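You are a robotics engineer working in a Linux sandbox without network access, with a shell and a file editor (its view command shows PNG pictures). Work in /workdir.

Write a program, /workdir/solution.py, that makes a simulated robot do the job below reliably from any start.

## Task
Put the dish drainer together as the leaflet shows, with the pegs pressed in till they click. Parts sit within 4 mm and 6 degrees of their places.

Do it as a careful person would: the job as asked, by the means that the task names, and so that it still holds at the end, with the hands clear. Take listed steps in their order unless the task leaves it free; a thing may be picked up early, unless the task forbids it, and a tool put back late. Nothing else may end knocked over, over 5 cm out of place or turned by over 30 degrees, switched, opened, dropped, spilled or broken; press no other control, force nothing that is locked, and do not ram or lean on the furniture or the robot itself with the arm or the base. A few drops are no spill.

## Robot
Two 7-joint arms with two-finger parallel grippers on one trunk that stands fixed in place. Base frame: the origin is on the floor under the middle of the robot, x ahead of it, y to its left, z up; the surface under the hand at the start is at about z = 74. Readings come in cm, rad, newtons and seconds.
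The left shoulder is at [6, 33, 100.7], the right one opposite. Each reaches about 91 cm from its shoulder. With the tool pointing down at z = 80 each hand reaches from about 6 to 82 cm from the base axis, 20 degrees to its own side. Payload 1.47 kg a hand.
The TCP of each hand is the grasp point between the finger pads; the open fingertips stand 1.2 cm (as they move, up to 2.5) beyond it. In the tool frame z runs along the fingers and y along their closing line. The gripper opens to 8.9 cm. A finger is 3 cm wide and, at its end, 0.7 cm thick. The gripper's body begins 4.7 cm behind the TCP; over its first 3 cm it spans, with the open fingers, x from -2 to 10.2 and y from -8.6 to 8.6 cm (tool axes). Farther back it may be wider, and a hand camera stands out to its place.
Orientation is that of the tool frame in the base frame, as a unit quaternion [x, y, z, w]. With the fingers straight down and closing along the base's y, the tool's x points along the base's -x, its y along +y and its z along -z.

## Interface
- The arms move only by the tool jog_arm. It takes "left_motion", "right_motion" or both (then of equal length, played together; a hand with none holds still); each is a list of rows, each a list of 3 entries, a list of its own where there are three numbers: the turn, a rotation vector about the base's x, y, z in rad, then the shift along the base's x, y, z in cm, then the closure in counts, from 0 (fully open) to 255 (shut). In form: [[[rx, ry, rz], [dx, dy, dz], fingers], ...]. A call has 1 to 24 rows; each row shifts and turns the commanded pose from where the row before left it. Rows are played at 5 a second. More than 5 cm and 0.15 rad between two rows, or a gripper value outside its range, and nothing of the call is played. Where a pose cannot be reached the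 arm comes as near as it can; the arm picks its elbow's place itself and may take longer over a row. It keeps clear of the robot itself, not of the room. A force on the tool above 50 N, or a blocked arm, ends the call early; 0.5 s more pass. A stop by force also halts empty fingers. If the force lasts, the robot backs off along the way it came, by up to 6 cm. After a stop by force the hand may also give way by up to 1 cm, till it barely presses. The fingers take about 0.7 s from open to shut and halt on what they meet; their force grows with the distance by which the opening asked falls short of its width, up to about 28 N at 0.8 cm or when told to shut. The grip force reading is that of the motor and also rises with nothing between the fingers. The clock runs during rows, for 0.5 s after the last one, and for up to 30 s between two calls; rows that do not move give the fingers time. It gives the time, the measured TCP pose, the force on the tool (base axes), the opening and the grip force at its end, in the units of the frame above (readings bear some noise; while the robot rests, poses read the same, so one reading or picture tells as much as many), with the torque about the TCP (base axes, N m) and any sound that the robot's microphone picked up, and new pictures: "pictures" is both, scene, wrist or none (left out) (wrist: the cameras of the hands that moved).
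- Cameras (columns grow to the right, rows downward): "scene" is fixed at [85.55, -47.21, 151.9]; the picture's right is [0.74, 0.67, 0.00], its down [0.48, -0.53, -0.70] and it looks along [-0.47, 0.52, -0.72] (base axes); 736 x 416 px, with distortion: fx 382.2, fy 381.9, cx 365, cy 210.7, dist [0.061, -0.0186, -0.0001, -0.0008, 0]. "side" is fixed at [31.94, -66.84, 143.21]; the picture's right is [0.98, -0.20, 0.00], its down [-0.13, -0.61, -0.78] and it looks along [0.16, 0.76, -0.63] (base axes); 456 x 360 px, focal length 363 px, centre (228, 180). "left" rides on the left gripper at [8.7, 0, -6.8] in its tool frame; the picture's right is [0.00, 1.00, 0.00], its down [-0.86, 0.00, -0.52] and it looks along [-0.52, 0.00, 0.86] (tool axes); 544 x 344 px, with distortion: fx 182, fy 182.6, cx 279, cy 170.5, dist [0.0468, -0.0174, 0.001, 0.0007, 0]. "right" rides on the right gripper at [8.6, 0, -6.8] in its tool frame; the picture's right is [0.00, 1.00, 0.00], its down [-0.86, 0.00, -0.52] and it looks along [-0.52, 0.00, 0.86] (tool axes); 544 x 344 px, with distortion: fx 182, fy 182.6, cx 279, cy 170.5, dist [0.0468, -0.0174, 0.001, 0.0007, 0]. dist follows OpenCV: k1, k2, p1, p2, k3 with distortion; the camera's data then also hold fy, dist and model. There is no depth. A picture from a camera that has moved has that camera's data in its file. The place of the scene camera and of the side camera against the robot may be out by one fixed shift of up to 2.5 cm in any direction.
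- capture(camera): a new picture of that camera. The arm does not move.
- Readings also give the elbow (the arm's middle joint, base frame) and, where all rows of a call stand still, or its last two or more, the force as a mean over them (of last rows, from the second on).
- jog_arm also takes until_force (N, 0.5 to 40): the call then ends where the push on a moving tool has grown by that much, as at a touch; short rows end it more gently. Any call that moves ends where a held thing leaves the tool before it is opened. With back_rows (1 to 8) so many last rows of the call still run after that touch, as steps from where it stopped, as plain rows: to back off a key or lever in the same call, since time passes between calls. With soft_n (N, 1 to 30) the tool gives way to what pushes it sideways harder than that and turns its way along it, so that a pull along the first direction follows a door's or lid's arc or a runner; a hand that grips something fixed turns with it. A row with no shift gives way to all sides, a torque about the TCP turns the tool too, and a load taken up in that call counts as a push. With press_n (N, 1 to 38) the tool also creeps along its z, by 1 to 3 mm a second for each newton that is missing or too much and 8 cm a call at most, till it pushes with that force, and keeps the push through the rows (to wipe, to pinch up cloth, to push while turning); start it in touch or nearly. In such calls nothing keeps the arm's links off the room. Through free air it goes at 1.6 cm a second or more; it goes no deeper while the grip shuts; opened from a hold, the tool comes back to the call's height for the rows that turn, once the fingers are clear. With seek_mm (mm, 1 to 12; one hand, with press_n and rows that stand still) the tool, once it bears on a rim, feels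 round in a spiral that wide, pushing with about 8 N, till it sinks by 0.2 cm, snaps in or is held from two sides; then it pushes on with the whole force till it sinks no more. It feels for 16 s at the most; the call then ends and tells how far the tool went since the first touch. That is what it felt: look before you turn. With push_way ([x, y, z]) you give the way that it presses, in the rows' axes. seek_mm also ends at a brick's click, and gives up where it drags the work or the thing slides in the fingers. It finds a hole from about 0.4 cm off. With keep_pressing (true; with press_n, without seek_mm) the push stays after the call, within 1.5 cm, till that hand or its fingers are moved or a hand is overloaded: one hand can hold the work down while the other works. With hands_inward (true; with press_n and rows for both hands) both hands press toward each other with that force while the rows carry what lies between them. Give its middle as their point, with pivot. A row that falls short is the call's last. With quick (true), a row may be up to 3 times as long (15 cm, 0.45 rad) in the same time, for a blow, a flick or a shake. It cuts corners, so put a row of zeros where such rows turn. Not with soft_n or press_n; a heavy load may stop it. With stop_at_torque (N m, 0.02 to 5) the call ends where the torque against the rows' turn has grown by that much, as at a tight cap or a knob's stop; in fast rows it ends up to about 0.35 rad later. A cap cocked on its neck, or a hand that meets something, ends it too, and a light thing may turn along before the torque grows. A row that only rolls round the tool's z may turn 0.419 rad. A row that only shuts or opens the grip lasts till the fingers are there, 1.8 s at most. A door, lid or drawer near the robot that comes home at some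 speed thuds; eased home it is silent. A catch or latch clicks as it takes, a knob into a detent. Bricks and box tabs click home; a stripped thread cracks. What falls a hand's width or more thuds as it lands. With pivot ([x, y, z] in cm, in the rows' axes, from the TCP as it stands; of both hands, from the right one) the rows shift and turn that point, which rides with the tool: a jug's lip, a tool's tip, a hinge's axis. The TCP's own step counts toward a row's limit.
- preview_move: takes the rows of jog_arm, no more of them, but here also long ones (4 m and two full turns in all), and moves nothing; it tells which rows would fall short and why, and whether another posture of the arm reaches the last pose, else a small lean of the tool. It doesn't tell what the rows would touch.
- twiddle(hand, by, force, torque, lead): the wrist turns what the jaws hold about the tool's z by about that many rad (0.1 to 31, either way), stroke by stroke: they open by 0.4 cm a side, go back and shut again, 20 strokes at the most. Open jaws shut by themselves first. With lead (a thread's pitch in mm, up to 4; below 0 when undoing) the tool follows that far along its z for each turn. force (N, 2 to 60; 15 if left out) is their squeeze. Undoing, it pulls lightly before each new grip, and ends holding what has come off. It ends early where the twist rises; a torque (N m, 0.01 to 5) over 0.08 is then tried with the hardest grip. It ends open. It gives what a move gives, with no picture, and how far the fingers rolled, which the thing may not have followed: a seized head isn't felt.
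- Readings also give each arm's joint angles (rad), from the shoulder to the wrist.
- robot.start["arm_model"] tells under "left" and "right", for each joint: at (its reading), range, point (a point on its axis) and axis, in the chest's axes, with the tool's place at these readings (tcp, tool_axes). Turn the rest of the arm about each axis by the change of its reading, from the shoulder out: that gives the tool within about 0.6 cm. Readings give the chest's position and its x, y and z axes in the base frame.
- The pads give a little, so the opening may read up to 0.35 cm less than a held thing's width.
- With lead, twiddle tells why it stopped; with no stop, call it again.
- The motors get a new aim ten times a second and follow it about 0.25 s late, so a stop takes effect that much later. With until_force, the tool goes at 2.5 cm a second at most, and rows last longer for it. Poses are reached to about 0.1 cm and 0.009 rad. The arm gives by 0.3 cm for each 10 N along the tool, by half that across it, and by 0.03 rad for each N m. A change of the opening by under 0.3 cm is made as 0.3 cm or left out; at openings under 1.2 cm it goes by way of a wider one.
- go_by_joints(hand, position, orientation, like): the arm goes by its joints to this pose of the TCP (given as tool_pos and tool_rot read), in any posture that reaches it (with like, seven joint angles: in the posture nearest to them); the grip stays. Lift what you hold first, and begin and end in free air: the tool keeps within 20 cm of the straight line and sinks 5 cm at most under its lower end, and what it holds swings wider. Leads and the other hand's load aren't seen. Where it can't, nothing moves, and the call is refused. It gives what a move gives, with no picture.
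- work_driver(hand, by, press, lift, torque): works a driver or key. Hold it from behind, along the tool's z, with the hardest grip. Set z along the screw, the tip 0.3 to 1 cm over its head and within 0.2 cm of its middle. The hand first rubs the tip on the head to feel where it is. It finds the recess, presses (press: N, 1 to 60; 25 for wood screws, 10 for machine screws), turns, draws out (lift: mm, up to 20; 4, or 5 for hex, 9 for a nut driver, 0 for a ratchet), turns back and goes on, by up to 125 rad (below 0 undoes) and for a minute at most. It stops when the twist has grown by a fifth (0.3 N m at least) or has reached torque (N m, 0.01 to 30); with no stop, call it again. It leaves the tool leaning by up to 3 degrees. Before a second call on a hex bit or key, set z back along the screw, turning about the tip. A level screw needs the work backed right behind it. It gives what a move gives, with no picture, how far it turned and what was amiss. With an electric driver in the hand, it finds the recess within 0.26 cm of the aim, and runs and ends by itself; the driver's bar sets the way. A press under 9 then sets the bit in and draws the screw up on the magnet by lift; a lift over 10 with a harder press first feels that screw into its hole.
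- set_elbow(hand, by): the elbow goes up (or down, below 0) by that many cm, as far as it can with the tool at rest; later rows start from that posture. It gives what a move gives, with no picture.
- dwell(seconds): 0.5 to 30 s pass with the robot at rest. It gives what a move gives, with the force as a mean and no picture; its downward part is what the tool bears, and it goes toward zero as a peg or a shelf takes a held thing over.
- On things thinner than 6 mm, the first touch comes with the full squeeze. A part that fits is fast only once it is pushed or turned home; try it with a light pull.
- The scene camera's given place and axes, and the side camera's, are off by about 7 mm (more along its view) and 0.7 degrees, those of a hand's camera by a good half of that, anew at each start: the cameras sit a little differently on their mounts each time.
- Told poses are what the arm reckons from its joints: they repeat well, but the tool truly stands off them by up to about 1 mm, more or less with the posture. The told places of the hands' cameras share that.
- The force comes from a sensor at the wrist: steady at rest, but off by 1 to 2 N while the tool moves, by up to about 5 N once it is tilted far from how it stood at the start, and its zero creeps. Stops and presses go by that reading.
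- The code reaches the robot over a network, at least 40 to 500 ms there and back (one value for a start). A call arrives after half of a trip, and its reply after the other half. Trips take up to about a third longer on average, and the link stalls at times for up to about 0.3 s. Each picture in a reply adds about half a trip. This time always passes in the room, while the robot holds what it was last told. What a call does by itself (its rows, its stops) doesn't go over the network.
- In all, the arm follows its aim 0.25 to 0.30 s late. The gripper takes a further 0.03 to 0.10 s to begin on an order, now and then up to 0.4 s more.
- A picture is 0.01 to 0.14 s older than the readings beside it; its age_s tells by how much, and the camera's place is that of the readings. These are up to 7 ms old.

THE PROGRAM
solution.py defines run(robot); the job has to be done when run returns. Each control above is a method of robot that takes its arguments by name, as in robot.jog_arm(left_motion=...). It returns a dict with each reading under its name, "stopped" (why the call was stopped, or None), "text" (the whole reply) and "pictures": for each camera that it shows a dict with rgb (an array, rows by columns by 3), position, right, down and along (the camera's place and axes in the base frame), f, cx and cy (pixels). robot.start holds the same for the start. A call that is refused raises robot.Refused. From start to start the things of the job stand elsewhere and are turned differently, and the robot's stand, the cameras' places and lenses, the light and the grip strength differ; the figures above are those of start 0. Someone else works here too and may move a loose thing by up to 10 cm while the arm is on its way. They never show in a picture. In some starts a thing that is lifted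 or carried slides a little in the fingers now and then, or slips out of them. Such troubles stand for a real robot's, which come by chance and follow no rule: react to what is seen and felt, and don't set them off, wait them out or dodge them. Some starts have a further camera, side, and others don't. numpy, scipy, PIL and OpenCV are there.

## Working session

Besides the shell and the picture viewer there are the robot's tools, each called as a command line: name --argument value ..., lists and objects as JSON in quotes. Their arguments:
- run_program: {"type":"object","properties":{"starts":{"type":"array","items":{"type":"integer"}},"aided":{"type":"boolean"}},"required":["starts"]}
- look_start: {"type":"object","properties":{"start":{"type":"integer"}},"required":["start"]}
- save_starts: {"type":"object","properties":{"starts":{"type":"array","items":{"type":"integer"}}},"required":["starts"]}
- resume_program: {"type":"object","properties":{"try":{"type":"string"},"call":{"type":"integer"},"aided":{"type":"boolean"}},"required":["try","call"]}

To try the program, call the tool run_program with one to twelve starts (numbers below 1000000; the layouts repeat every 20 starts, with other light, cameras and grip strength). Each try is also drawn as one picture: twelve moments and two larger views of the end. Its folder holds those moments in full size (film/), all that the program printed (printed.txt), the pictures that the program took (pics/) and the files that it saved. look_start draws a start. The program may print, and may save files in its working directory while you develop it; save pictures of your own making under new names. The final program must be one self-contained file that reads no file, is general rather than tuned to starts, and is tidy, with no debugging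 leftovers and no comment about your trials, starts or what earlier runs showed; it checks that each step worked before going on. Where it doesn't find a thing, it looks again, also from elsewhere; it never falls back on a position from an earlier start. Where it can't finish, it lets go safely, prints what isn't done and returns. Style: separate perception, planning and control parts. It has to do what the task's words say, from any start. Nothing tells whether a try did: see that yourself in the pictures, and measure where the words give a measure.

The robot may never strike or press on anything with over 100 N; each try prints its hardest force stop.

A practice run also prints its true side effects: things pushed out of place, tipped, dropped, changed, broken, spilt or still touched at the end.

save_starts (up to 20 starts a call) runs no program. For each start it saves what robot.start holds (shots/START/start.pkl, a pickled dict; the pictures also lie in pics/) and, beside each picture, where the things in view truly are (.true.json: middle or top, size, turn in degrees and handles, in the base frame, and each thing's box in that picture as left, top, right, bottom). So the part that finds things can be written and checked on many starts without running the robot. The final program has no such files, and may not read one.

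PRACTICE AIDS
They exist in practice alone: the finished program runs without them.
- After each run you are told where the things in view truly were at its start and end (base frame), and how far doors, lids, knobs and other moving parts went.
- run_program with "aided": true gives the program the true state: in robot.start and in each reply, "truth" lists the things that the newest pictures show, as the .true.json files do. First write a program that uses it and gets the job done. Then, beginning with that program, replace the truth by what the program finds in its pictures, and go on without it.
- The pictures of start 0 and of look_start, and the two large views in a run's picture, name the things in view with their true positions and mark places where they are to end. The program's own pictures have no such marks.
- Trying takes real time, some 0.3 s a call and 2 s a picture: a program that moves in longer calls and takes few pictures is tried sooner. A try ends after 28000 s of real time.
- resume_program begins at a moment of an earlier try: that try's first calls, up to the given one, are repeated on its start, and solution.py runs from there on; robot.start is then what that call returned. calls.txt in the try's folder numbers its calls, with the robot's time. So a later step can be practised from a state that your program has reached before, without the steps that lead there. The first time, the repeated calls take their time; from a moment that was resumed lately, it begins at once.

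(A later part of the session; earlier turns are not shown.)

```bash
cd /workdir; sed -n 331,620p src/d_plan.py; cat src/e_control.py
```

```text
        room = min(clearance(self.world, obstacles, tool, hold.release, hold.way(target)),
                   clearance(self.world, obstacles, tool, hold.width))
        return self.strain(arm, terrain, kind, target, hold) + max(0, 0.8 - room) if room >= 0.3 else math.inf

    def unblocked(self, kind, targets, ignore=()):
        """The targets that no loose part is in the way of."""
        loose = self.world.part_cloud([*self.world.seated(), *ignore])
        return [target for target in targets if room_for(kind, target, loose) > 0.8]

    def best_target(self, arm, targets):
        """Of some poses, the one that the arm can best bring its load to as it holds it now, or None."""
        obstacles, terrain = self.world.obstacles(), Terrain(self.world)
        targets = self.unblocked(arm.load, targets)
        costs = [self.place(arm, terrain, obstacles, arm.load, target, arm.hold) for target in targets]
        return targets[np.argmin(costs)] if min(costs, default=math.inf) < math.inf else None

    def transfer(self, part, picks, targets, ignore=()):
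        """The best of the picks that brings the part to one of the target poses, or None."""
        obstacles, terrain = self.world.obstacles([part, *ignore]), Terrain(self.world, [part, *ignore])
        targets, best = self.unblocked(part.kind, targets, [part, *ignore]), Transfer(None, None, 0, None, math.inf)
        for pick in picks if targets else ():
            if pick.hold.cost >= best.cost:
                break
            for target in targets if pick.cost < best.cost else ():
                cost = pick.cost + self.place(pick.arm, terrain, obstacles, part.kind, target, pick.hold)
                if cost < best.cost:
                    best = replace(pick, target=target, cost=cost)
        return best if best.arm else None

    def to_seat(self, part, seat, ignore=()):
        picks = self.picks(part, seat_holds(part.kind), ignore)
        return self.transfer(part, picks, alike(part.kind, self.world.base @ seat), ignore)

    def free_spots(self, kind, but=()):
        """Poses on the cup board where a part would stand free, the roomiest first."""
        world = self.world
        obstacles = np.r_[world.obstacles(but), carry(world.base @ STEPS[0][1], box_skin((-3, 9), (-7, 7), (0, 9), 1.5))]
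        obstacles = obstacles[obstacles[:, 2] > world.table + BOARD_TOP + 0.3]
        reach = norm(kind.size[:2]) / 2
        spots = []
        for x, y in grid(span(-BOARD_HALF[0] + reach, BOARD_HALF[0] - reach, 2), span(-BOARD_HALF[1] + reach, BOARD_HALF[1] - reach, 2)):
            pose = world.cup_board @ shift(x, y, BOARD_TOP)
            spots.append((norm(obstacles[:, :2] - pose[:2, 3], axis=1).min() - reach, pose))
        chosen = []
        for room, pose in sorted(spots, key=lambda spot: -spot[0]):
            if room > 1.0 and all(gap(pose, other) > 4.5 for other in chosen):
                chosen.append(pose)
        return chosen[:6]

    def any_picks(self, part, ignore=()):
        holds = sorted(self.holds_on(part) + (seat_holds(part.kind) if tilt_of(part.pose) < 30 else []), key=lambda hold: hold.cost)
        return self.picks(part, holds, ignore)

    def resting_poses(self, kind, pose, spot):
        """Poses on a free spot for a part that is in `pose` now: upright if it nearly is, else in the same attitude."""
        attitude = np.eye(4) if kind in (CUP, SPOUT) and tilt_of(pose) < 30 else frame(pose[:3, :3])
        points = carry(attitude, kind.cloud)
        resting = shift(*-points.mean(axis=0)[:2], -points[:, 2].min()) @ attitude
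        return [spot @ turn("z", angle) @ resting for angle in range(0, 360, 45)]

    def aside(self, part, then):
        """A Transfer of the part to a free spot, after which the plan `then()` can be made; or None."""
        old, picks = part.pose, list(itertools.islice(self.any_picks(part), 16))
        for spot in self.free_spots(part.kind, [part]) if picks else ():
            moves = []
            for target in self.resting_poses(part.kind, old, spot):
                move = self.transfer(part, picks, [target])
                if move:
                    part.pose = move.target
                    follow = then()
                    part.pose = old
                    moves += [(move.cost + 2 * follow.cost, move)] if follow else []
            if moves:
                return min(moves, key=lambda entry: entry[0])[1]
        return None

    def make_way(self, part, seat):
        """For a part that can't go to its seat: (part to set aside, its Transfer), or None."""
        others = [other for other in self.world.parts if other.seat is None and not other.in_holder and other is not part]
        plan = self.to_other_hand if part.astray else self.to_seat

        def first_pick(ignore=()):
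            return next(self.any_picks(part, ignore), None)

        options = [(other, lambda: plan(part, seat)) for other in others if plan(part, seat, [other])]
        if not part.in_holder and not part.astray:
            options.append((part, lambda: plan(part, seat)))
            if first_pick():
                options.append((part, lambda: plan(part, seat, others)))
            else:
                options += [(other, first_pick) for other in others if first_pick([other])]
        for moved, then in options:
            move = self.aside(moved, then)
            if move:
                return moved, move
        return None

    def other(self, arm):
        return next(other for other in self.arms.values() if other is not arm)

    def fitting_holds(self, arm, kind, seat, ignore=()):
        """Some of the cheapest holds with which the arm can put a part into the seat."""
        obstacles, terrain = self.world.obstacles(ignore), Terrain(self.world, ignore)
        targets, found = self.unblocked(kind, alike(kind, self.world.base @ seat), ignore), []
        for hold in seat_holds(kind):
            costs = (self.place(arm, terrain, obstacles, kind, target, hold) for target in targets)
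            cost = next((cost for cost in costs if cost < math.inf), None)
            if cost is not None:
                found.append(replace(hold, cost=hold.cost + cost))
            if len(found) == 24:
                break
        return found

    def meeting(self, giver, given, kind, holds):
        """The Transfer by which the other arm takes a part out of the giver's hand with one of the holds, or None."""
        taker, terrain, moves = self.other(giver), Terrain(self.world), []
        for hold, room in itertools.islice(open_beside(given, kind, holds), 5):
            costs = [(giver.strain(pose @ given.tool_in_part) + cost, pose) for pose, cost in meeting_poses(terrain, giver, given, hold, kind)]
            for cost, pose in costs:
                tool = pose @ hold.tool_in_part
                cost += taker.strain(tool) + taker.strain(tool @ shift(z=-HAND_OVER_WAY)) if cost < math.inf else 0
                moves.append(Transfer(taker, hold, min(FULL_OPENING, hold.width + 2.4), pose, cost + hold.cost + max(0, 1.5 - room)))
        return min((move for move in moves if move.cost < math.inf), key=lambda move: move.cost, default=None)

    def hand_over(self, giver, given, kind, fitting):
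        """The meeting after which the taker can fit the part; else one after which the giver can take it back and fit it.

        `fitting` gives each arm's fitting holds.
        """
        move = self.meeting(giver, given, kind, fitting[self.other(giver)])
        if move is None and fitting[giver]:
            sides = np.r_[np.eye(3), -np.eye(3)]
            holds = [hold for down in sides[sides @ given.tool_in_part[:3, 2] < 0.4] for hold in any_holds(kind, down) if hold.head_on and hold.cost < 4]
            holds = (hold for hold, _ in open_beside(given, kind, sorted(holds, key=lambda hold: hold.cost))
                     if next(open_beside(hold, kind, fitting[giver]), None))
            move = self.meeting(giver, given, kind, holds)
            return move and replace(move, cost=move.cost + 3)
        return move

    def to_other_hand(self, part, seat, ignore=()):
        """The best pick after which the part can get to its seat by way of the other hand, or None."""
        fitting = {arm: self.fitting_holds(arm, part.kind, seat, [part, *ignore]) for arm in self.arms.values()}
        picks = list(itertools.islice(self.any_picks(part, ignore), 60)) if any(fitting.values()) else []
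        picks.sort(key=lambda pick: pick.cost + 3 * (next(open_beside(pick.hold, part.kind, fitting[self.other(pick.arm)]), None) is None))
        moves = (replace(pick, cost=pick.cost + meeting.cost) for pick in picks[:12]
                 for meeting in [self.hand_over(pick.arm, pick.hold, part.kind, fitting)] if meeting)
        return min(itertools.islice(moves, 4), key=lambda move: move.cost, default=None)

    def next_move(self, kind, seat):
        """The part to take up next for the seat, and its Transfer; that has a target only if the part is just set aside.

        Parts that have fallen come first. None if nothing helps.
        """
        parts = self.world.loose(kind)
        fallen, standing = [part for part in parts if part.astray], [part for part in parts if not part.astray]
        for group, plan in ((fallen, self.to_seat), (fallen, self.to_other_hand), (standing, self.to_seat),
                            (parts, self.make_way), (standing, self.to_other_hand)):
            moves = [(part, plan(part, seat)) for part in group]
            moves = [move if plan == self.make_way else (part, replace(move, target=None)) for part, move in moves if move]
            if moves:
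                return min(moves, key=lambda move: move[1].cost)
        return None

    def resting_place(self, arm):
        """A pose on a free spot where the arm can put its load down, or None."""
        pose = arm.pose @ arm.held
        return self.best_target(arm, [target for spot in self.free_spots(arm.load) for target in self.resting_poses(arm.load, pose, spot)])

    def way_out(self, part, hold):
        """The shift by which a part in the fingers gets out from under other parts, so that it can be lifted."""
        others, obstacles = self.world.part_cloud([part]), cKDTree(self.world.obstacles([part]))
        points, tool = carry(part.pose, part.kind.cloud), part.pose @ hold.tool_in_part

        def covered(step):
            rise = (points + step)[:, None] + span(1, PARTS_HEIGHT, 0.4)[:, None] * UP
            return distances(others, rise.reshape(-1, 3)).min() < 0.4

        if not covered(np.zeros(3)):
            return np.zeros(3)
        steps = [length * unit(ray + rise * UP) for length in range(2, 14) for rise in (0.15, 0.4, 0.8) for ray in ring(1, 0, 24)]
        for step in steps:
            touches = sum((obstacles.query(points + share * step)[0] < 0.3).sum() for share in span(1 / norm(step), 1, 0.5 / norm(step)))
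            if not touches and not covered(step) and room_on_way(obstacles.data, tool, hold.width, unit(step), norm(step)) > 0.2:
                return step
        return np.zeros(3)


HAND_OVER_WAY = 13.0


def open_beside(given, kind, holds, least=0.5):
    """(hold, room) for those of the holds that a second hand can take while the first keeps the hold `given`."""
    giver = carry(given.tool_in_part, hand_cloud(given.release))
    for hold in holds:
        tool, opening = hold.tool_in_part, min(FULL_OPENING, hold.width + 2.4)
        if tool[:3, 2] @ given.tool_in_part[:3, 2] < 0.45:
            room = room_on_way(giver, tool, opening, -tool[:3, 2], 6)
            if room > least and (hold.fitting or room_on_way(kind.cloud, tool, opening, -tool[:3, 2], 6) > 0.4):
                yield hold, room


def meeting_poses(terrain, giver, given, taken, kind):
    """(pose, cost) for a part between the two hands, each pointing at it from its own side."""
    a, b = given.tool_in_part[:3, 2], taken.tool_in_part[:3, 2]
    across = unit(a - b)
    down = unit(a + b + 1e-3 * np.cross(across, (0.5, 0.6, 0.7)))
    axes = np.c_[np.cross(across * giver.side, down), -across * giver.side, -down]
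    middle = (given.point + taken.point) / 2
    body = np.r_[kind.cloud[::3], carry(given.tool_in_part, hand_body(given.width)), carry(taken.tool_in_part, hand_body(taken.width))]
    for pitch, roll, yaw in itertools.product(range(-90, 91, 30) if a @ b < -0.8 else (0, -30, -60), (0, 25, -25), (0, 25, -25)):
        pose = shift(46, 0, terrain.ceiling + 3) @ turn("z", yaw) @ turn("x", roll) @ turn("y", pitch) @ frame(axes.T) @ shift(*-middle)
        yield terrain.hover(pose, body), (abs(roll) + abs(yaw)) / 80 + abs(pitch) / 200


def viewpoint(arm, terrain, body, target, distance, side, slant):
    """A reachable tool pose from which the camera sees the target from about that side, or None."""
    for off in (slant, slant - 12, slant + 12, slant - 24, slant - 36, slant - 48):
        for extra in (0, 3, 6, 10):
            tool = looking_at(target, distance + extra, arm.bearing(target) + side, off)
            if terrain.lift(tool, body) == 0:
                if arm.strain(tool) < 0.8:
                    return tool
                break
    return None


def viewpoints(arm, terrain, body, targets, distance, count, slants, sides=range(-135, 136, 15)):
    """Up to `count` viewpoints on well spread sides; they take turns at the targets and the slants."""
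    sides = [side for side in sides if viewpoint(arm, terrain, body, targets[0], distance, side, slants[0]) is not None]
    picks = sorted(set(np.rint(np.linspace(0, len(sides) - 1, count)).astype(int))) if sides else []
    poses = [viewpoint(arm, terrain, body, targets[n % len(targets)], distance, sides[k], slants[n % len(slants)])
             for n, k in enumerate(picks)]
    return [pose for pose in poses if pose is not None]


def view_of_base(arm, terrain, body, base, tool):
    """A pose, turned like `tool` and as near the base's best view as the arm gets, from which to measure the base."""
    sight = (tool @ turn("y", VIEW_AIM - CAMERA_LEAN))[:3, 2]
    best = carry(base, (0, 0, BASE_RIM)) - 23 * sight - carry(tool, CAMERA_IN_TOOL)
    for share in (0.7, 0.4, 0):
        pose = terrain.hover(shift(*(share * best[:2]), max(best[2], 3)) @ tool, body)
        if arm.strain(pose) < math.inf:
            return pose
    return terrain.hover(tool, body)


def taking_views(taker, giver, pose, hold):
    """Poses from which the taker looks at the part at `pose` in the giver's hand; the last is where it sets out to take it."""
    busy = np.r_[giver.figure(giver.joints, giver.opening), carry(pose, giver.load.cloud)]
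    tool = pose @ hold.tool_in_part
    swung = [tool @ turn(axis, angle) @ shift(z=-HAND_OVER_WAY) for axis, angle in (("x", 28), ("y", 20), ("x", -28), ("y", -20))]
    usable = [view for view in swung if taker.strain(view) < 2 and room_on_way(busy, view, FULL_OPENING, UP, 0) >= 2]
    return usable[:3] + [tool @ shift(z=-HAND_OVER_WAY)]


def watching(watcher, terrain, worker, point):
    """A pose from which the watcher sees what the worker holds at `point` along the closing line, clear of the worker; or None."""
    busy, body = worker.figure(worker.joints, worker.opening), watcher.body
    closing, options = worker.pose[:3, 1], []
    for azimuth, off, distance in itertools.product(range(0, 360, 20), (55, 40, -40, -55), (27, 33)):
        tool = looking_at(point, distance, azimuth, off)
        squareness = abs(unit(carry(tool, CAMERA_IN_TOOL) - point) @ closing)
        if squareness > 0.35 and terrain.lift(tool, body) == 0:
            options.append((watcher.strain(tool) + 3 * (1 - squareness) + distance / 15, tool))
    for cost, tool in sorted(options, key=lambda option: option[0]):
        if cost == math.inf:
            break
        way = [watcher.solve(pose) for pose in watcher.path(watcher.pose, watcher.joints, tool)[::-2]]
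        if all(joints is None or distances(watcher.figure(joints, watcher.opening), busy).min() > 6 for joints in way):
            return tool
    return None


def gripped(hold, seen):
    """The hold as it is once the pads have centred the part, seen at `seen` in the tool frame, and turned it square to themselves."""
    planned = inv(hold.tool_in_part)
    matrix = rotation((0, rotvec(seen @ inv(planned))[1], 0)) @ planned[:3, :3]
    return replace(hold, tool_in_part=inv(frame(matrix, carry(seen, hold.point) * (1, 0, 1) - matrix @ hold.point)))

# ========================================================================================= control

ROWS_PER_CALL = 24
SHUT = 255
GRIP_TOLERANCE = 0.22       # between the opening and the width of what is held


class Trouble(Exception):
    """A step didn't work out; the text says how."""


class Slip(Trouble):
    """A part has left the fingers."""

    def __init__(self, kind, place):
        super().__init__(f"the {kind.name} slipped out of the fingers")
        self.place = place


class Link:
    """The robot and its latest readings."""

    def __init__(self, robot):
        self.robot, self.readings, self.arms = robot, robot.start, []

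    def call(self, control, **arguments):
        """Returns why the call was stopped, or None."""
        try:
            self.readings = getattr(self.robot, control)(**arguments)
        except self.robot.Refused as refusal:
            raise Trouble(f"the robot refused a move: {refusal}")
        dbg_call(self, control, arguments)  #DBG
        for arm in self.arms:
            if arm.load and arm.opening < arm.hold.width - GRIP_TOLERANCE:
                lost, arm.load = arm.load, None
                raise Slip(lost, carry(arm.pose @ arm.held, lost.middle))
        return self.readings["stopped"]


class Arm(Kinematics):
    """One arm with its gripper and its camera."""

    def __init__(self, link, hand):
        super().__init__(link.robot.start, hand)
        self.link, self.hand = link, hand
        self.camera = Camera()
        self.closure = 0
        self.load, self.hold = None, None       # the Kind of part that the hand holds, and its Hold
        self.parked = False
        link.arms.append(self)

    def reading(self, name):
        return np.array(self.link.readings[f"{self.hand}_{name}"], float)

    @property
    def pose(self):
        return frame(Rotation.from_quat(self.reading("tool_rot")).as_matrix(), self.reading("tool_pos"))

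    @property
    def joints(self):
        return self.reading("joint angles")

    @property
    def opening(self):
        return float(self.reading("opening"))

    @property
    def held(self):
        """The load's pose in the tool frame."""
        return inv(self.hold.tool_in_part)

    @property
    def body(self):
        return hand_body(self.opening, self.load, self.load and self.held)

    def jog(self, steps, **options):
        """Plays (turn, shift) steps. Returns why they were stopped, or None."""
        rows = [[np.asarray(swing, float).tolist(), np.asarray(step, float).tolist(), self.closure] for swing, step in steps]
        for first in range(0, len(rows), ROWS_PER_CALL):
            stopped = self.link.call("jog_arm", **{f"{self.hand}_motion": rows[first:first + ROWS_PER_CALL]}, **options)
            if stopped:
                return stopped
        return None

    def follow(self, poses, **options):
        return self.jog([(rotvec(b @ inv(a)), b[:3, 3] - a[:3, 3]) for a, b in zip([self.pose] + poses, poses)], **options)

    def slide(self, vector, step=4.5, **options):
        """Shifts the tool without turning it."""
        count = max(1, math.ceil(norm(vector) / step))
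        return self.jog([(np.zeros(3), np.asarray(vector) / count)] * count, **options)

    def wait(self, rows=1, **options):
        return self.jog([(np.zeros(3), np.zeros(3))] * rows, **options)

    def travel(self, goal, terrain):
        """Goes to the goal over the terrain, feeling its way on the last stretch down. True if it got there."""
        body, self.parked = self.body, False
        for _ in range(3):
            if abs(self.joints[2]) > 0.5 and terrain.lift(self.pose, body) == 0:
                self.link.call("set_elbow", hand=self.hand, by=30)
            self.follow(route(self, terrain, self.pose, self.joints, goal, body))
            above = self.pose
            if norm((above - goal)[:2, 3]) > 3 or angle_between(above, goal) > 8:
                continue
            if gap(above, goal) > 0.3 and self.follow(straight(above, goal, 1.5), until_force=6):
                self.follow(straight(self.pose, above))
                raise Trouble(f"the {self.hand} hand met something on its way down")
            if gap(self.pose, goal) < 0.4 and angle_between(self.pose, goal) < 1.5:
                return True
        dbg('  short', self.hand, goal[:3, 3], self.pose[:3, 3], angle_between(self.pose, goal), self.joints)  #DBG
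        return False

    def settle(self, goal, point=(0, 0, 0), tolerance=0.035):
        """Brings a point of the tool frame exactly over where it is at the goal."""
        for _ in range(3):
            if angle_between(self.pose, goal) < 0.45 and gap(self.pose, goal) < 1.0:
                break
            self.follow(straight(self.pose, goal, 2.0))
        for _ in range(6):
            error = carry(goal, point) - carry(self.pose, point)
            if norm(error[:2]) < tolerance:
                break
            self.slide(error + (0.15 * UP if norm(error) < 0.13 else 0))

    def feel_down(self, depth, force=3.0, step=0.2):
        """Sinks by `depth`, or till the tool meets something. True if it met something."""
        return self.slide(-depth * UP, step, until_force=force) is not None

    def seek(self):
        """Feels round on a rim for the way in."""
        self.wait(2, press_n=9, seek_mm=5, push_way=(-UP).tolist())

    def open_to(self, opening):
        self.load = None
        self.closure = int(np.clip(round(SHUT * (1 - opening / FULL_OPENING)), 0, SHUT))
        self.wait()

    def grip(self, kind, hold, opening):
        """Shuts the fingers on a part; if they don't meet it as they should, they go back to `opening`."""
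        self.open_to(0)
        dbg(' grip', self.opening, self.reading('gripper_force'), self.reading('contact_force'))  #DBG
        if abs(self.opening - hold.width) > GRIP_TOLERANCE:
            self.open_to(opening)
            raise Trouble(f"the fingers missed the {kind.name}")
        self.load, self.hold = kind, hold

    def back_off(self, distance):
        self.slide(-distance * self.pose[:3, 2], 1.5)

    def look(self):
        picture = self.link.robot.capture(camera=self.hand)["pictures"][self.hand]
        dbg_shot(self, picture)  #DBG
        return View(picture, self.pose, self.opening, self.camera)
```

```bash
cd /workdir; sed -n 1,290p src/f_job.py
```

```text
# ========================================================================================= the job

def facing_like(pose, earlier):
    """A rectangle's pose, turned half round if that is more like its earlier one."""
    return pose if earlier is None or angle_between(pose, earlier) < 90 else pose @ turn("z", 180)


class Lookout:
    """Takes the hands' cameras to where they can see, and keeps the world up to date."""
    # For the left hand, and mirrored for the right: the place looked at, the camera's azimuth and its slant.
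    OVERVIEWS = [[((50, 33), 0, -10), ((58, 3), 0, -20), ((48, 20), -90, -5)],
                 [((45, 45), 20, 0), ((48, 8), -45, -10), ((66, 18), 0, -25)]]

    def __init__(self, world, arms):
        self.world, self.arms = world, arms

    def other(self, arm):
        return next(other for other in self.arms.values() if other is not arm)

    def park(self, arm):
        if not arm.parked:
            arm.travel(shift(24, 52 * arm.side, self.world.table + 34) @ tool_down(45 * arm.side), Terrain(self.world))
            arm.parked = True

    def go(self, arm, goal):
        """Moves one arm, after the other has made room."""
        self.park(self.other(arm))
        return arm.travel(goal, Terrain(self.world))

    def tour(self, arm, poses):
        if poses and angle_between(arm.pose, poses[-1]) < angle_between(arm.pose, poses[0]):
            poses = poses[::-1]
        views = []
        for pose in poses:
            self.go(arm, pose)
            views.append(arm.look())
        return views

    def around(self, arm, targets, distance, count, slants=(20,)):
        return self.tour(arm, viewpoints(arm, Terrain(self.world), arm.body, targets, distance, count, slants))

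    def nearest(self, point):
        return min(self.arms.values(), key=lambda arm: norm(arm.shoulder[:2] - point[:2]))

    def missing(self):
        """The kinds of which a part is neither known to be on the table nor in a hand."""
        known = [part.kind for part in self.world.parts] + [arm.load for arm in self.arms.values()]
        kinds = [kind for kind, _ in STEPS]
        return [kind for kind in dict.fromkeys(kinds) if known.count(kind) < kinds.count(kind)]

    def survey(self):
        """Finds the base, the boards, the leaflet and the loose parts anew."""
        world = self.world
        world.unknown = LEAFLET_HEIGHT
        base, boards = self.overview()
        world.parts, world.unknown = world.seated(), PARTS_HEIGHT
        world.move_base(facing_like(base, world.base))
        arms = list(self.arms.values())[::-1]
        for arm in arms:
            if not arm.camera.calibrated:
                self.calibrate(arm)
            elif arm is arms[0]:
                tag('rebase')  #DBG
                self.measure_base(arm, self.around(arm, [carry(world.base, (0, 0, 2))], 24, 3), (1.5, 1.0, 0.5, 0.25))
            for board in boards:
                if self.nearest(board[:3, 3]) is arm:
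                    self.inspect_board(arm, board)
        if world.hoop_board is None or world.cup_board is None:
            raise Trouble("the two boards couldn't be told apart")
        world.unknown = 0
        dbg_world(world)  #DBG

    def overview(self):
        """The rough poses of the base and of the boards."""
        world, views = self.world, []
        for spots in self.OVERVIEWS:
            tag('over')  #DBG
            for arm in self.arms.values():
                poses = [looking_at((x, y * arm.side, world.table), 46, azimuth * arm.side, off) for (x, y), azimuth, off in spots]
                views += self.tour(arm, [Terrain(world).hover(pose, arm.body) for pose in poses])
                learn_table([view for view in views if view.camera is arm.camera], world.table)
            survey = Survey(views, world.table, *WORK_AREA, 1.0, 22)
            bases, boards = find_rectangles(survey, "base", BASE_HALF, 2, 1), find_rectangles(survey, "wood", BOARD_HALF, 1, 2)
            world.leaflet = find_leaflet(views, world.table)
            if bases and len(boards) == 2 and world.leaflet is not None:
                break
        if not bases or len(boards) < 2:
            raise Trouble("the base and the two boards weren't all found")
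        return bases[0], boards

    def calibrate(self, arm):
        world, views = self.world, []
        for count in (7, 5):
            tag('calib')  #DBG
            views += self.around(arm, carry(world.base, [(5, 0, 2), (-5, 0, 2)]), 22, count, (20, 45, -8))
            base = calibrate(views, orient_base(views, world.base))
            if base is not None:
                world.move_base(base)
                return
        raise Trouble(f"the {arm.hand} camera couldn't be calibrated on the base")

    def inspect_board(self, arm, board):
        """Measures a board, tells which of the two it is, and finds its parts."""
        world = self.world
        tag('board')  #DBG
        views = self.around(arm, [carry(board, (0, 0, 3))], 32, 5, (15, 25))
        fit = fit_board(views, board)
        dbg('board', fit.matched, fit.sought, fit.pose[:3, 3], yaw_of(fit.pose))  #DBG
        if fit.share < 0.4:
            raise Trouble("a board isn't where it was")
        board = world.flat(fit.pose)
        if world.cup_board is None:
            ways = [pose for pose in (board, board @ turn("z", 180)) if len(parts_in_holders(views, pose, [PEG], PEG_HOLDERS)) > 1]
        else:
            ways = [facing_like(board, world.cup_board)] if gap(board, world.cup_board) < 15 else []
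        if not ways:
            world.hoop_board = board
            world.parts += parts_in_holders(views, board, HOOPS, HOOP_SLOTS)
            return
        world.cup_board = board = ways[0]
        world.parts += parts_in_holders(views, board, [PEG], PEG_HOLDERS) + parts_in_holders(views, board, [DIVIDER], [DIVIDER_SLOT])
        for kind in (CUP, SPOUT):
            fit = find_free(views, world, kind, board[:2, 3], 27) if kind in self.missing() else None
            if fit and (kind is SPOUT or mouth_contrast(views, fit.pose) > 0):
                world.parts.append(Part(kind, fit.pose))

    def search_near(self, spot, distance=27):
        """Looks about a place on the table for the parts that are missing, however they lie."""
        world = self.world
        spot = np.r_[np.clip(spot[:2], (32, -66), (72, 66)), world.table + 2]
        world.unknown = PARTS_HEIGHT
        tag('search')  #DBG
        views = self.around(self.nearest(spot), [spot], distance, 6, (15, 35))
        for kind in sorted(self.missing(), key=lambda kind: -np.prod(kind.size)):
            while kind in self.missing() and len(views) > 2:
                fit = find_anyhow(views, world, kind, spot, 22)
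                if fit.share < 0.5:
                    break
                centre = carry(fit.pose, kind.middle)
                tag('close')  #DBG
                close = self.around(self.nearest(centre), [centre], 20, 6, (45, 20))
                fit = find_anyhow(close + views * (len(close) < 4), world, kind, centre, 10)
                if fit.share < (0.62 if kind.shade == "green" else 0.72) or fit.matched < 60:
                    break
                world.parts.append(Part(kind, world.rested(kind, fit.pose)))
        world.unknown = 0

    def search_table(self, kind, start):
        """Looks over the table, piece by piece from `start` on, till no part of the kind is missing."""
        for spot in sorted(grid((38, 60), range(-60, 61, 24)), key=lambda spot: norm(spot - start[:2])):
            if kind in self.missing():
                self.search_near(spot, 30 if abs(spot[1]) < 50 else 38)

    def measure_part(self, part, views):
        """Updates a loose part's pose from close views."""
        world, kind = self.world, part.kind
        if part.in_holder:
            fit = fit_upright(views, kind, part.pose, world.part_cloud([part]))
        else:
            views = [view.without(world.lookalikes(kind, [part])) for view in views]
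            fit = fit_free(views, world, kind, part.pose, world.obstacles([part]), (0.6, 0.3) if part.astray else (1.2, 0.6, 0.3))
        dbg_part(' part', part, fit)  #DBG
        latest = part_marks(views[-1], part.kind, fit.pose, 0.25, world.obstacles([part]), -1 if part.astray else part.kind.size[2] - 3)  #DBG
        dbg('   latest', (abs(latest.errors(fit.pose)) < 1.2).sum(), latest.sought)  #DBG
        if fit.share < 0.45 or fit.matched < 12:
            raise Trouble(f"the {kind.name} isn't where it was")
        part.pose = world.rested(kind, fit.pose) if part.astray else fit.pose

    def fit_base(self, arm, views, reaches=(1.0, 0.5, 0.25)):
        """The base's Fit in some views, in which the arm's load may be in the way."""
        world, load = self.world, arm.load and carry(arm.held, arm.load.cloud)
        return fit_base(views, world.base, world.free_bores(), world.part_cloud(), load, reaches)

    def measure_base(self, arm, views, reaches=(1.0, 0.5, 0.25)):
        world, fit = self.world, self.fit_base(arm, views, reaches)
        dbg(' base', D['tag'], fit.matched, fit.sought, (inv(world.base) @ fit.pose)[:3, 3], round(yaw_of(inv(world.base) @ fit.pose), 2), fit.doubt[2:], dbg_base(fit.pose))  #DBG
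        if fit.share < 0.45 or fit.matched < 15:
            raise Trouble("the base isn't where it was")
        world.move_base(fit.pose)

    def post_watcher(self, arm):
        """Brings the other hand's camera to where it sees the arm's load from the side, if there is such a place."""
        watcher, terrain = self.other(arm), Terrain(self.world)
        pose = watching(watcher, terrain, arm, carry(arm.pose @ arm.held, arm.load.middle))
        dbg(' watcher', None if pose is None else (pose[:3, 3], round(180 - tilt_of(pose))))  #DBG
        if pose is not None:
            watcher.travel(pose, terrain)

    def side_views(self, arm):
        """What the other hand's camera, if it is watching, sees of the arm's work; shifted to agree with it on the base."""
        watcher = self.other(arm)
        if watcher.parked:
            return []
        view = watcher.look().without_hand(arm.pose, gripper_boxes(arm.opening))
        view.tool = arm.pose
        fit = self.fit_base(arm, [view], (0.5, 0.25))
        dbg('  side base', fit.matched, fit.sought, (inv(self.world.base) @ fit.pose)[:3, 3])  #DBG
        return [view.moved(self.world.base @ inv(fit.pose)) if fit.share > 0.5 and fit.matched > 30 else view]

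    def measure_load(self, arm, own, others=()):
        """Updates how the part sits in the hand. True if it has slid."""
        world, kind, into_tool = self.world, arm.load, inv(arm.pose)
        others = [view.without(world.lookalikes(kind)).moved(into_tool) for view in others]
        fit = fit_in_hand(own.moved(into_tool), others, kind, arm.held, arm.hold.pivot(kind), carry(into_tool, world.obstacles()))
        dbg_held(arm, fit)  #DBG
        slid = offset_between(kind, fit.pose, arm.held) > 0.3
        arm.hold = replace(arm.hold, tool_in_part=inv(fit.pose))
        return slid

    def measure_offered(self, giver, views):
        """The pose of the giver's load as the other hand's camera sees it."""
        kind, pose = giver.load, giver.pose @ giver.held
        views = [view.without_hand(giver.pose, gripper_boxes(giver.opening)) for view in views]
        pivot = giver.hold.pivot(kind)
        fits = [fit_part(views, kind, pose, pivot, (0.02, 0.02, 0.02, 0.2, 0.2, 0.2), (0.5, 0.3, 0.2))]
        if fits[0].share < 0.75:
            changes = [np.eye(4), turn("y", 15), turn("y", -15)] + [turn("x", roll) for roll in range(-80, 81, 10) if kind in HOOPS]
            fits += [fit_part(views, kind, pose @ pivot @ change @ inv(pivot), pivot, (0.15, 0.15, 0.03, 0.7, 0.2, 0.7), (1.3, 0.8, 0.5, 0.3, 0.2))
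                     for change in changes]
        fit = max(fits, key=lambda fit: fit.matched * fit.share)
        dbg(' offered', len(views), fit.matched, fit.sought, len(fits), offset_between(kind, fit.pose, pose), brief(kind, fit.pose))  #DBG
        if fit.share < 0.45 or fit.matched < 20:
            raise Trouble(f"the {kind.name} can't be made out in the {giver.hand} hand")
        giver.hold = replace(giver.hold, tool_in_part=inv(fit.pose) @ giver.pose)
        return fit.pose

    def stands(self, part, views):
        """True if the views show a fitted part in its seat."""
        kind, world = part.kind, self.world
        views = [view.without(world.lookalikes(kind, [part])) for view in views] if kind in HOOPS else views
        above = {PEG: 1.7, DIVIDER: 8.3, SPOUT: -1}.get(kind, 2.0)
        lean = 0.03 if kind in (*HOOPS, SPOUT) else 0.01
        fit = fit_part(views, kind, part.pose, shift(z=1), (lean, lean, 0.01, 0.1, 0.1, 0.15), (0.6, 0.3, 0.2), world.obstacles([part]), above)
        dbg_part(' stands ' + kind.name, part, fit)  #DBG
        return fit.share > 0.55 and fit.matched > 15 and norm(carry(fit.pose, kind.middle) - part.centre) < 0.5

    def confirm(self, arm, part):
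        """Checks that a part that was let go stands where it should."""
        tag('out')  #DBG
        if not self.stands(part, [arm.look(), *self.side_views(arm)]):
            tag('again')  #DBG
            if not self.stands(part, self.around(arm, [part.centre], 20, 4, (20, 40))):
                self.world.parts.remove(part)
                raise Slip(part.kind, part.centre)

    def inspect_drainer(self):
        """Looks the drainer over. Parts that aren't in their seats no longer count as fitted."""
        world = self.world
        arm = self.nearest(world.base[:3, 3])
        tag('end')  #DBG
        views = self.around(arm, carry(world.base, [(7, 0, 5), (-5, 0, 5)]), 26, 6, (20, 40))
        self.measure_base(arm, views)
        for part in world.seated():
            if not self.stands(part, views) and not self.stands(part, self.around(self.nearest(part.centre), [part.centre], 20, 4, (20, 40))):
                dbg('UNSEATED', part.kind.name)  #DBG
                world.parts.remove(part)


class Job:
    """Fits the parts one by one, checking each, and looks again when something goes wrong."""
    TROUBLES_IN_A_ROW, SLIPS_IN_A_ROW = 6, 12
    INNER_PECKS = [(0.14, 0), (0, 0.14), (-0.14, 0), (0, -0.14)]
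    OUTER_PECKS = ring(0.27, 0, 8)[:, :2]

    def __init__(self, robot):
        self.link = Link(robot)
        self.arms = {hand: Arm(self.link, hand) for hand in ("left", "right")}
        self.world = World()
        self.planner = Planner(self.world, self.arms)
        self.lookout = Lookout(self.world, self.arms)
        self.surveyed = False
        self.lost_at = None         # where a part that is still to be looked for was last known to be

    def open_steps(self):
        return [(kind, seat) for kind, seat in STEPS
                if not any(part.kind is kind and gap(part.seat, seat) < 0.1 for part in self.world.seated())]

    def run(self):
        troubles, fewest, inspections = [], len(STEPS), 3
        while inspections:
            try:
                self.catch_up()
                if self.open_steps():
                    self.fit(*self.open_steps()[0])
                else:
                    inspections -= 1
                    self.lookout.inspect_drainer()
                    inspections *= bool(self.open_steps())
                if len(self.open_steps()) < fewest:
```

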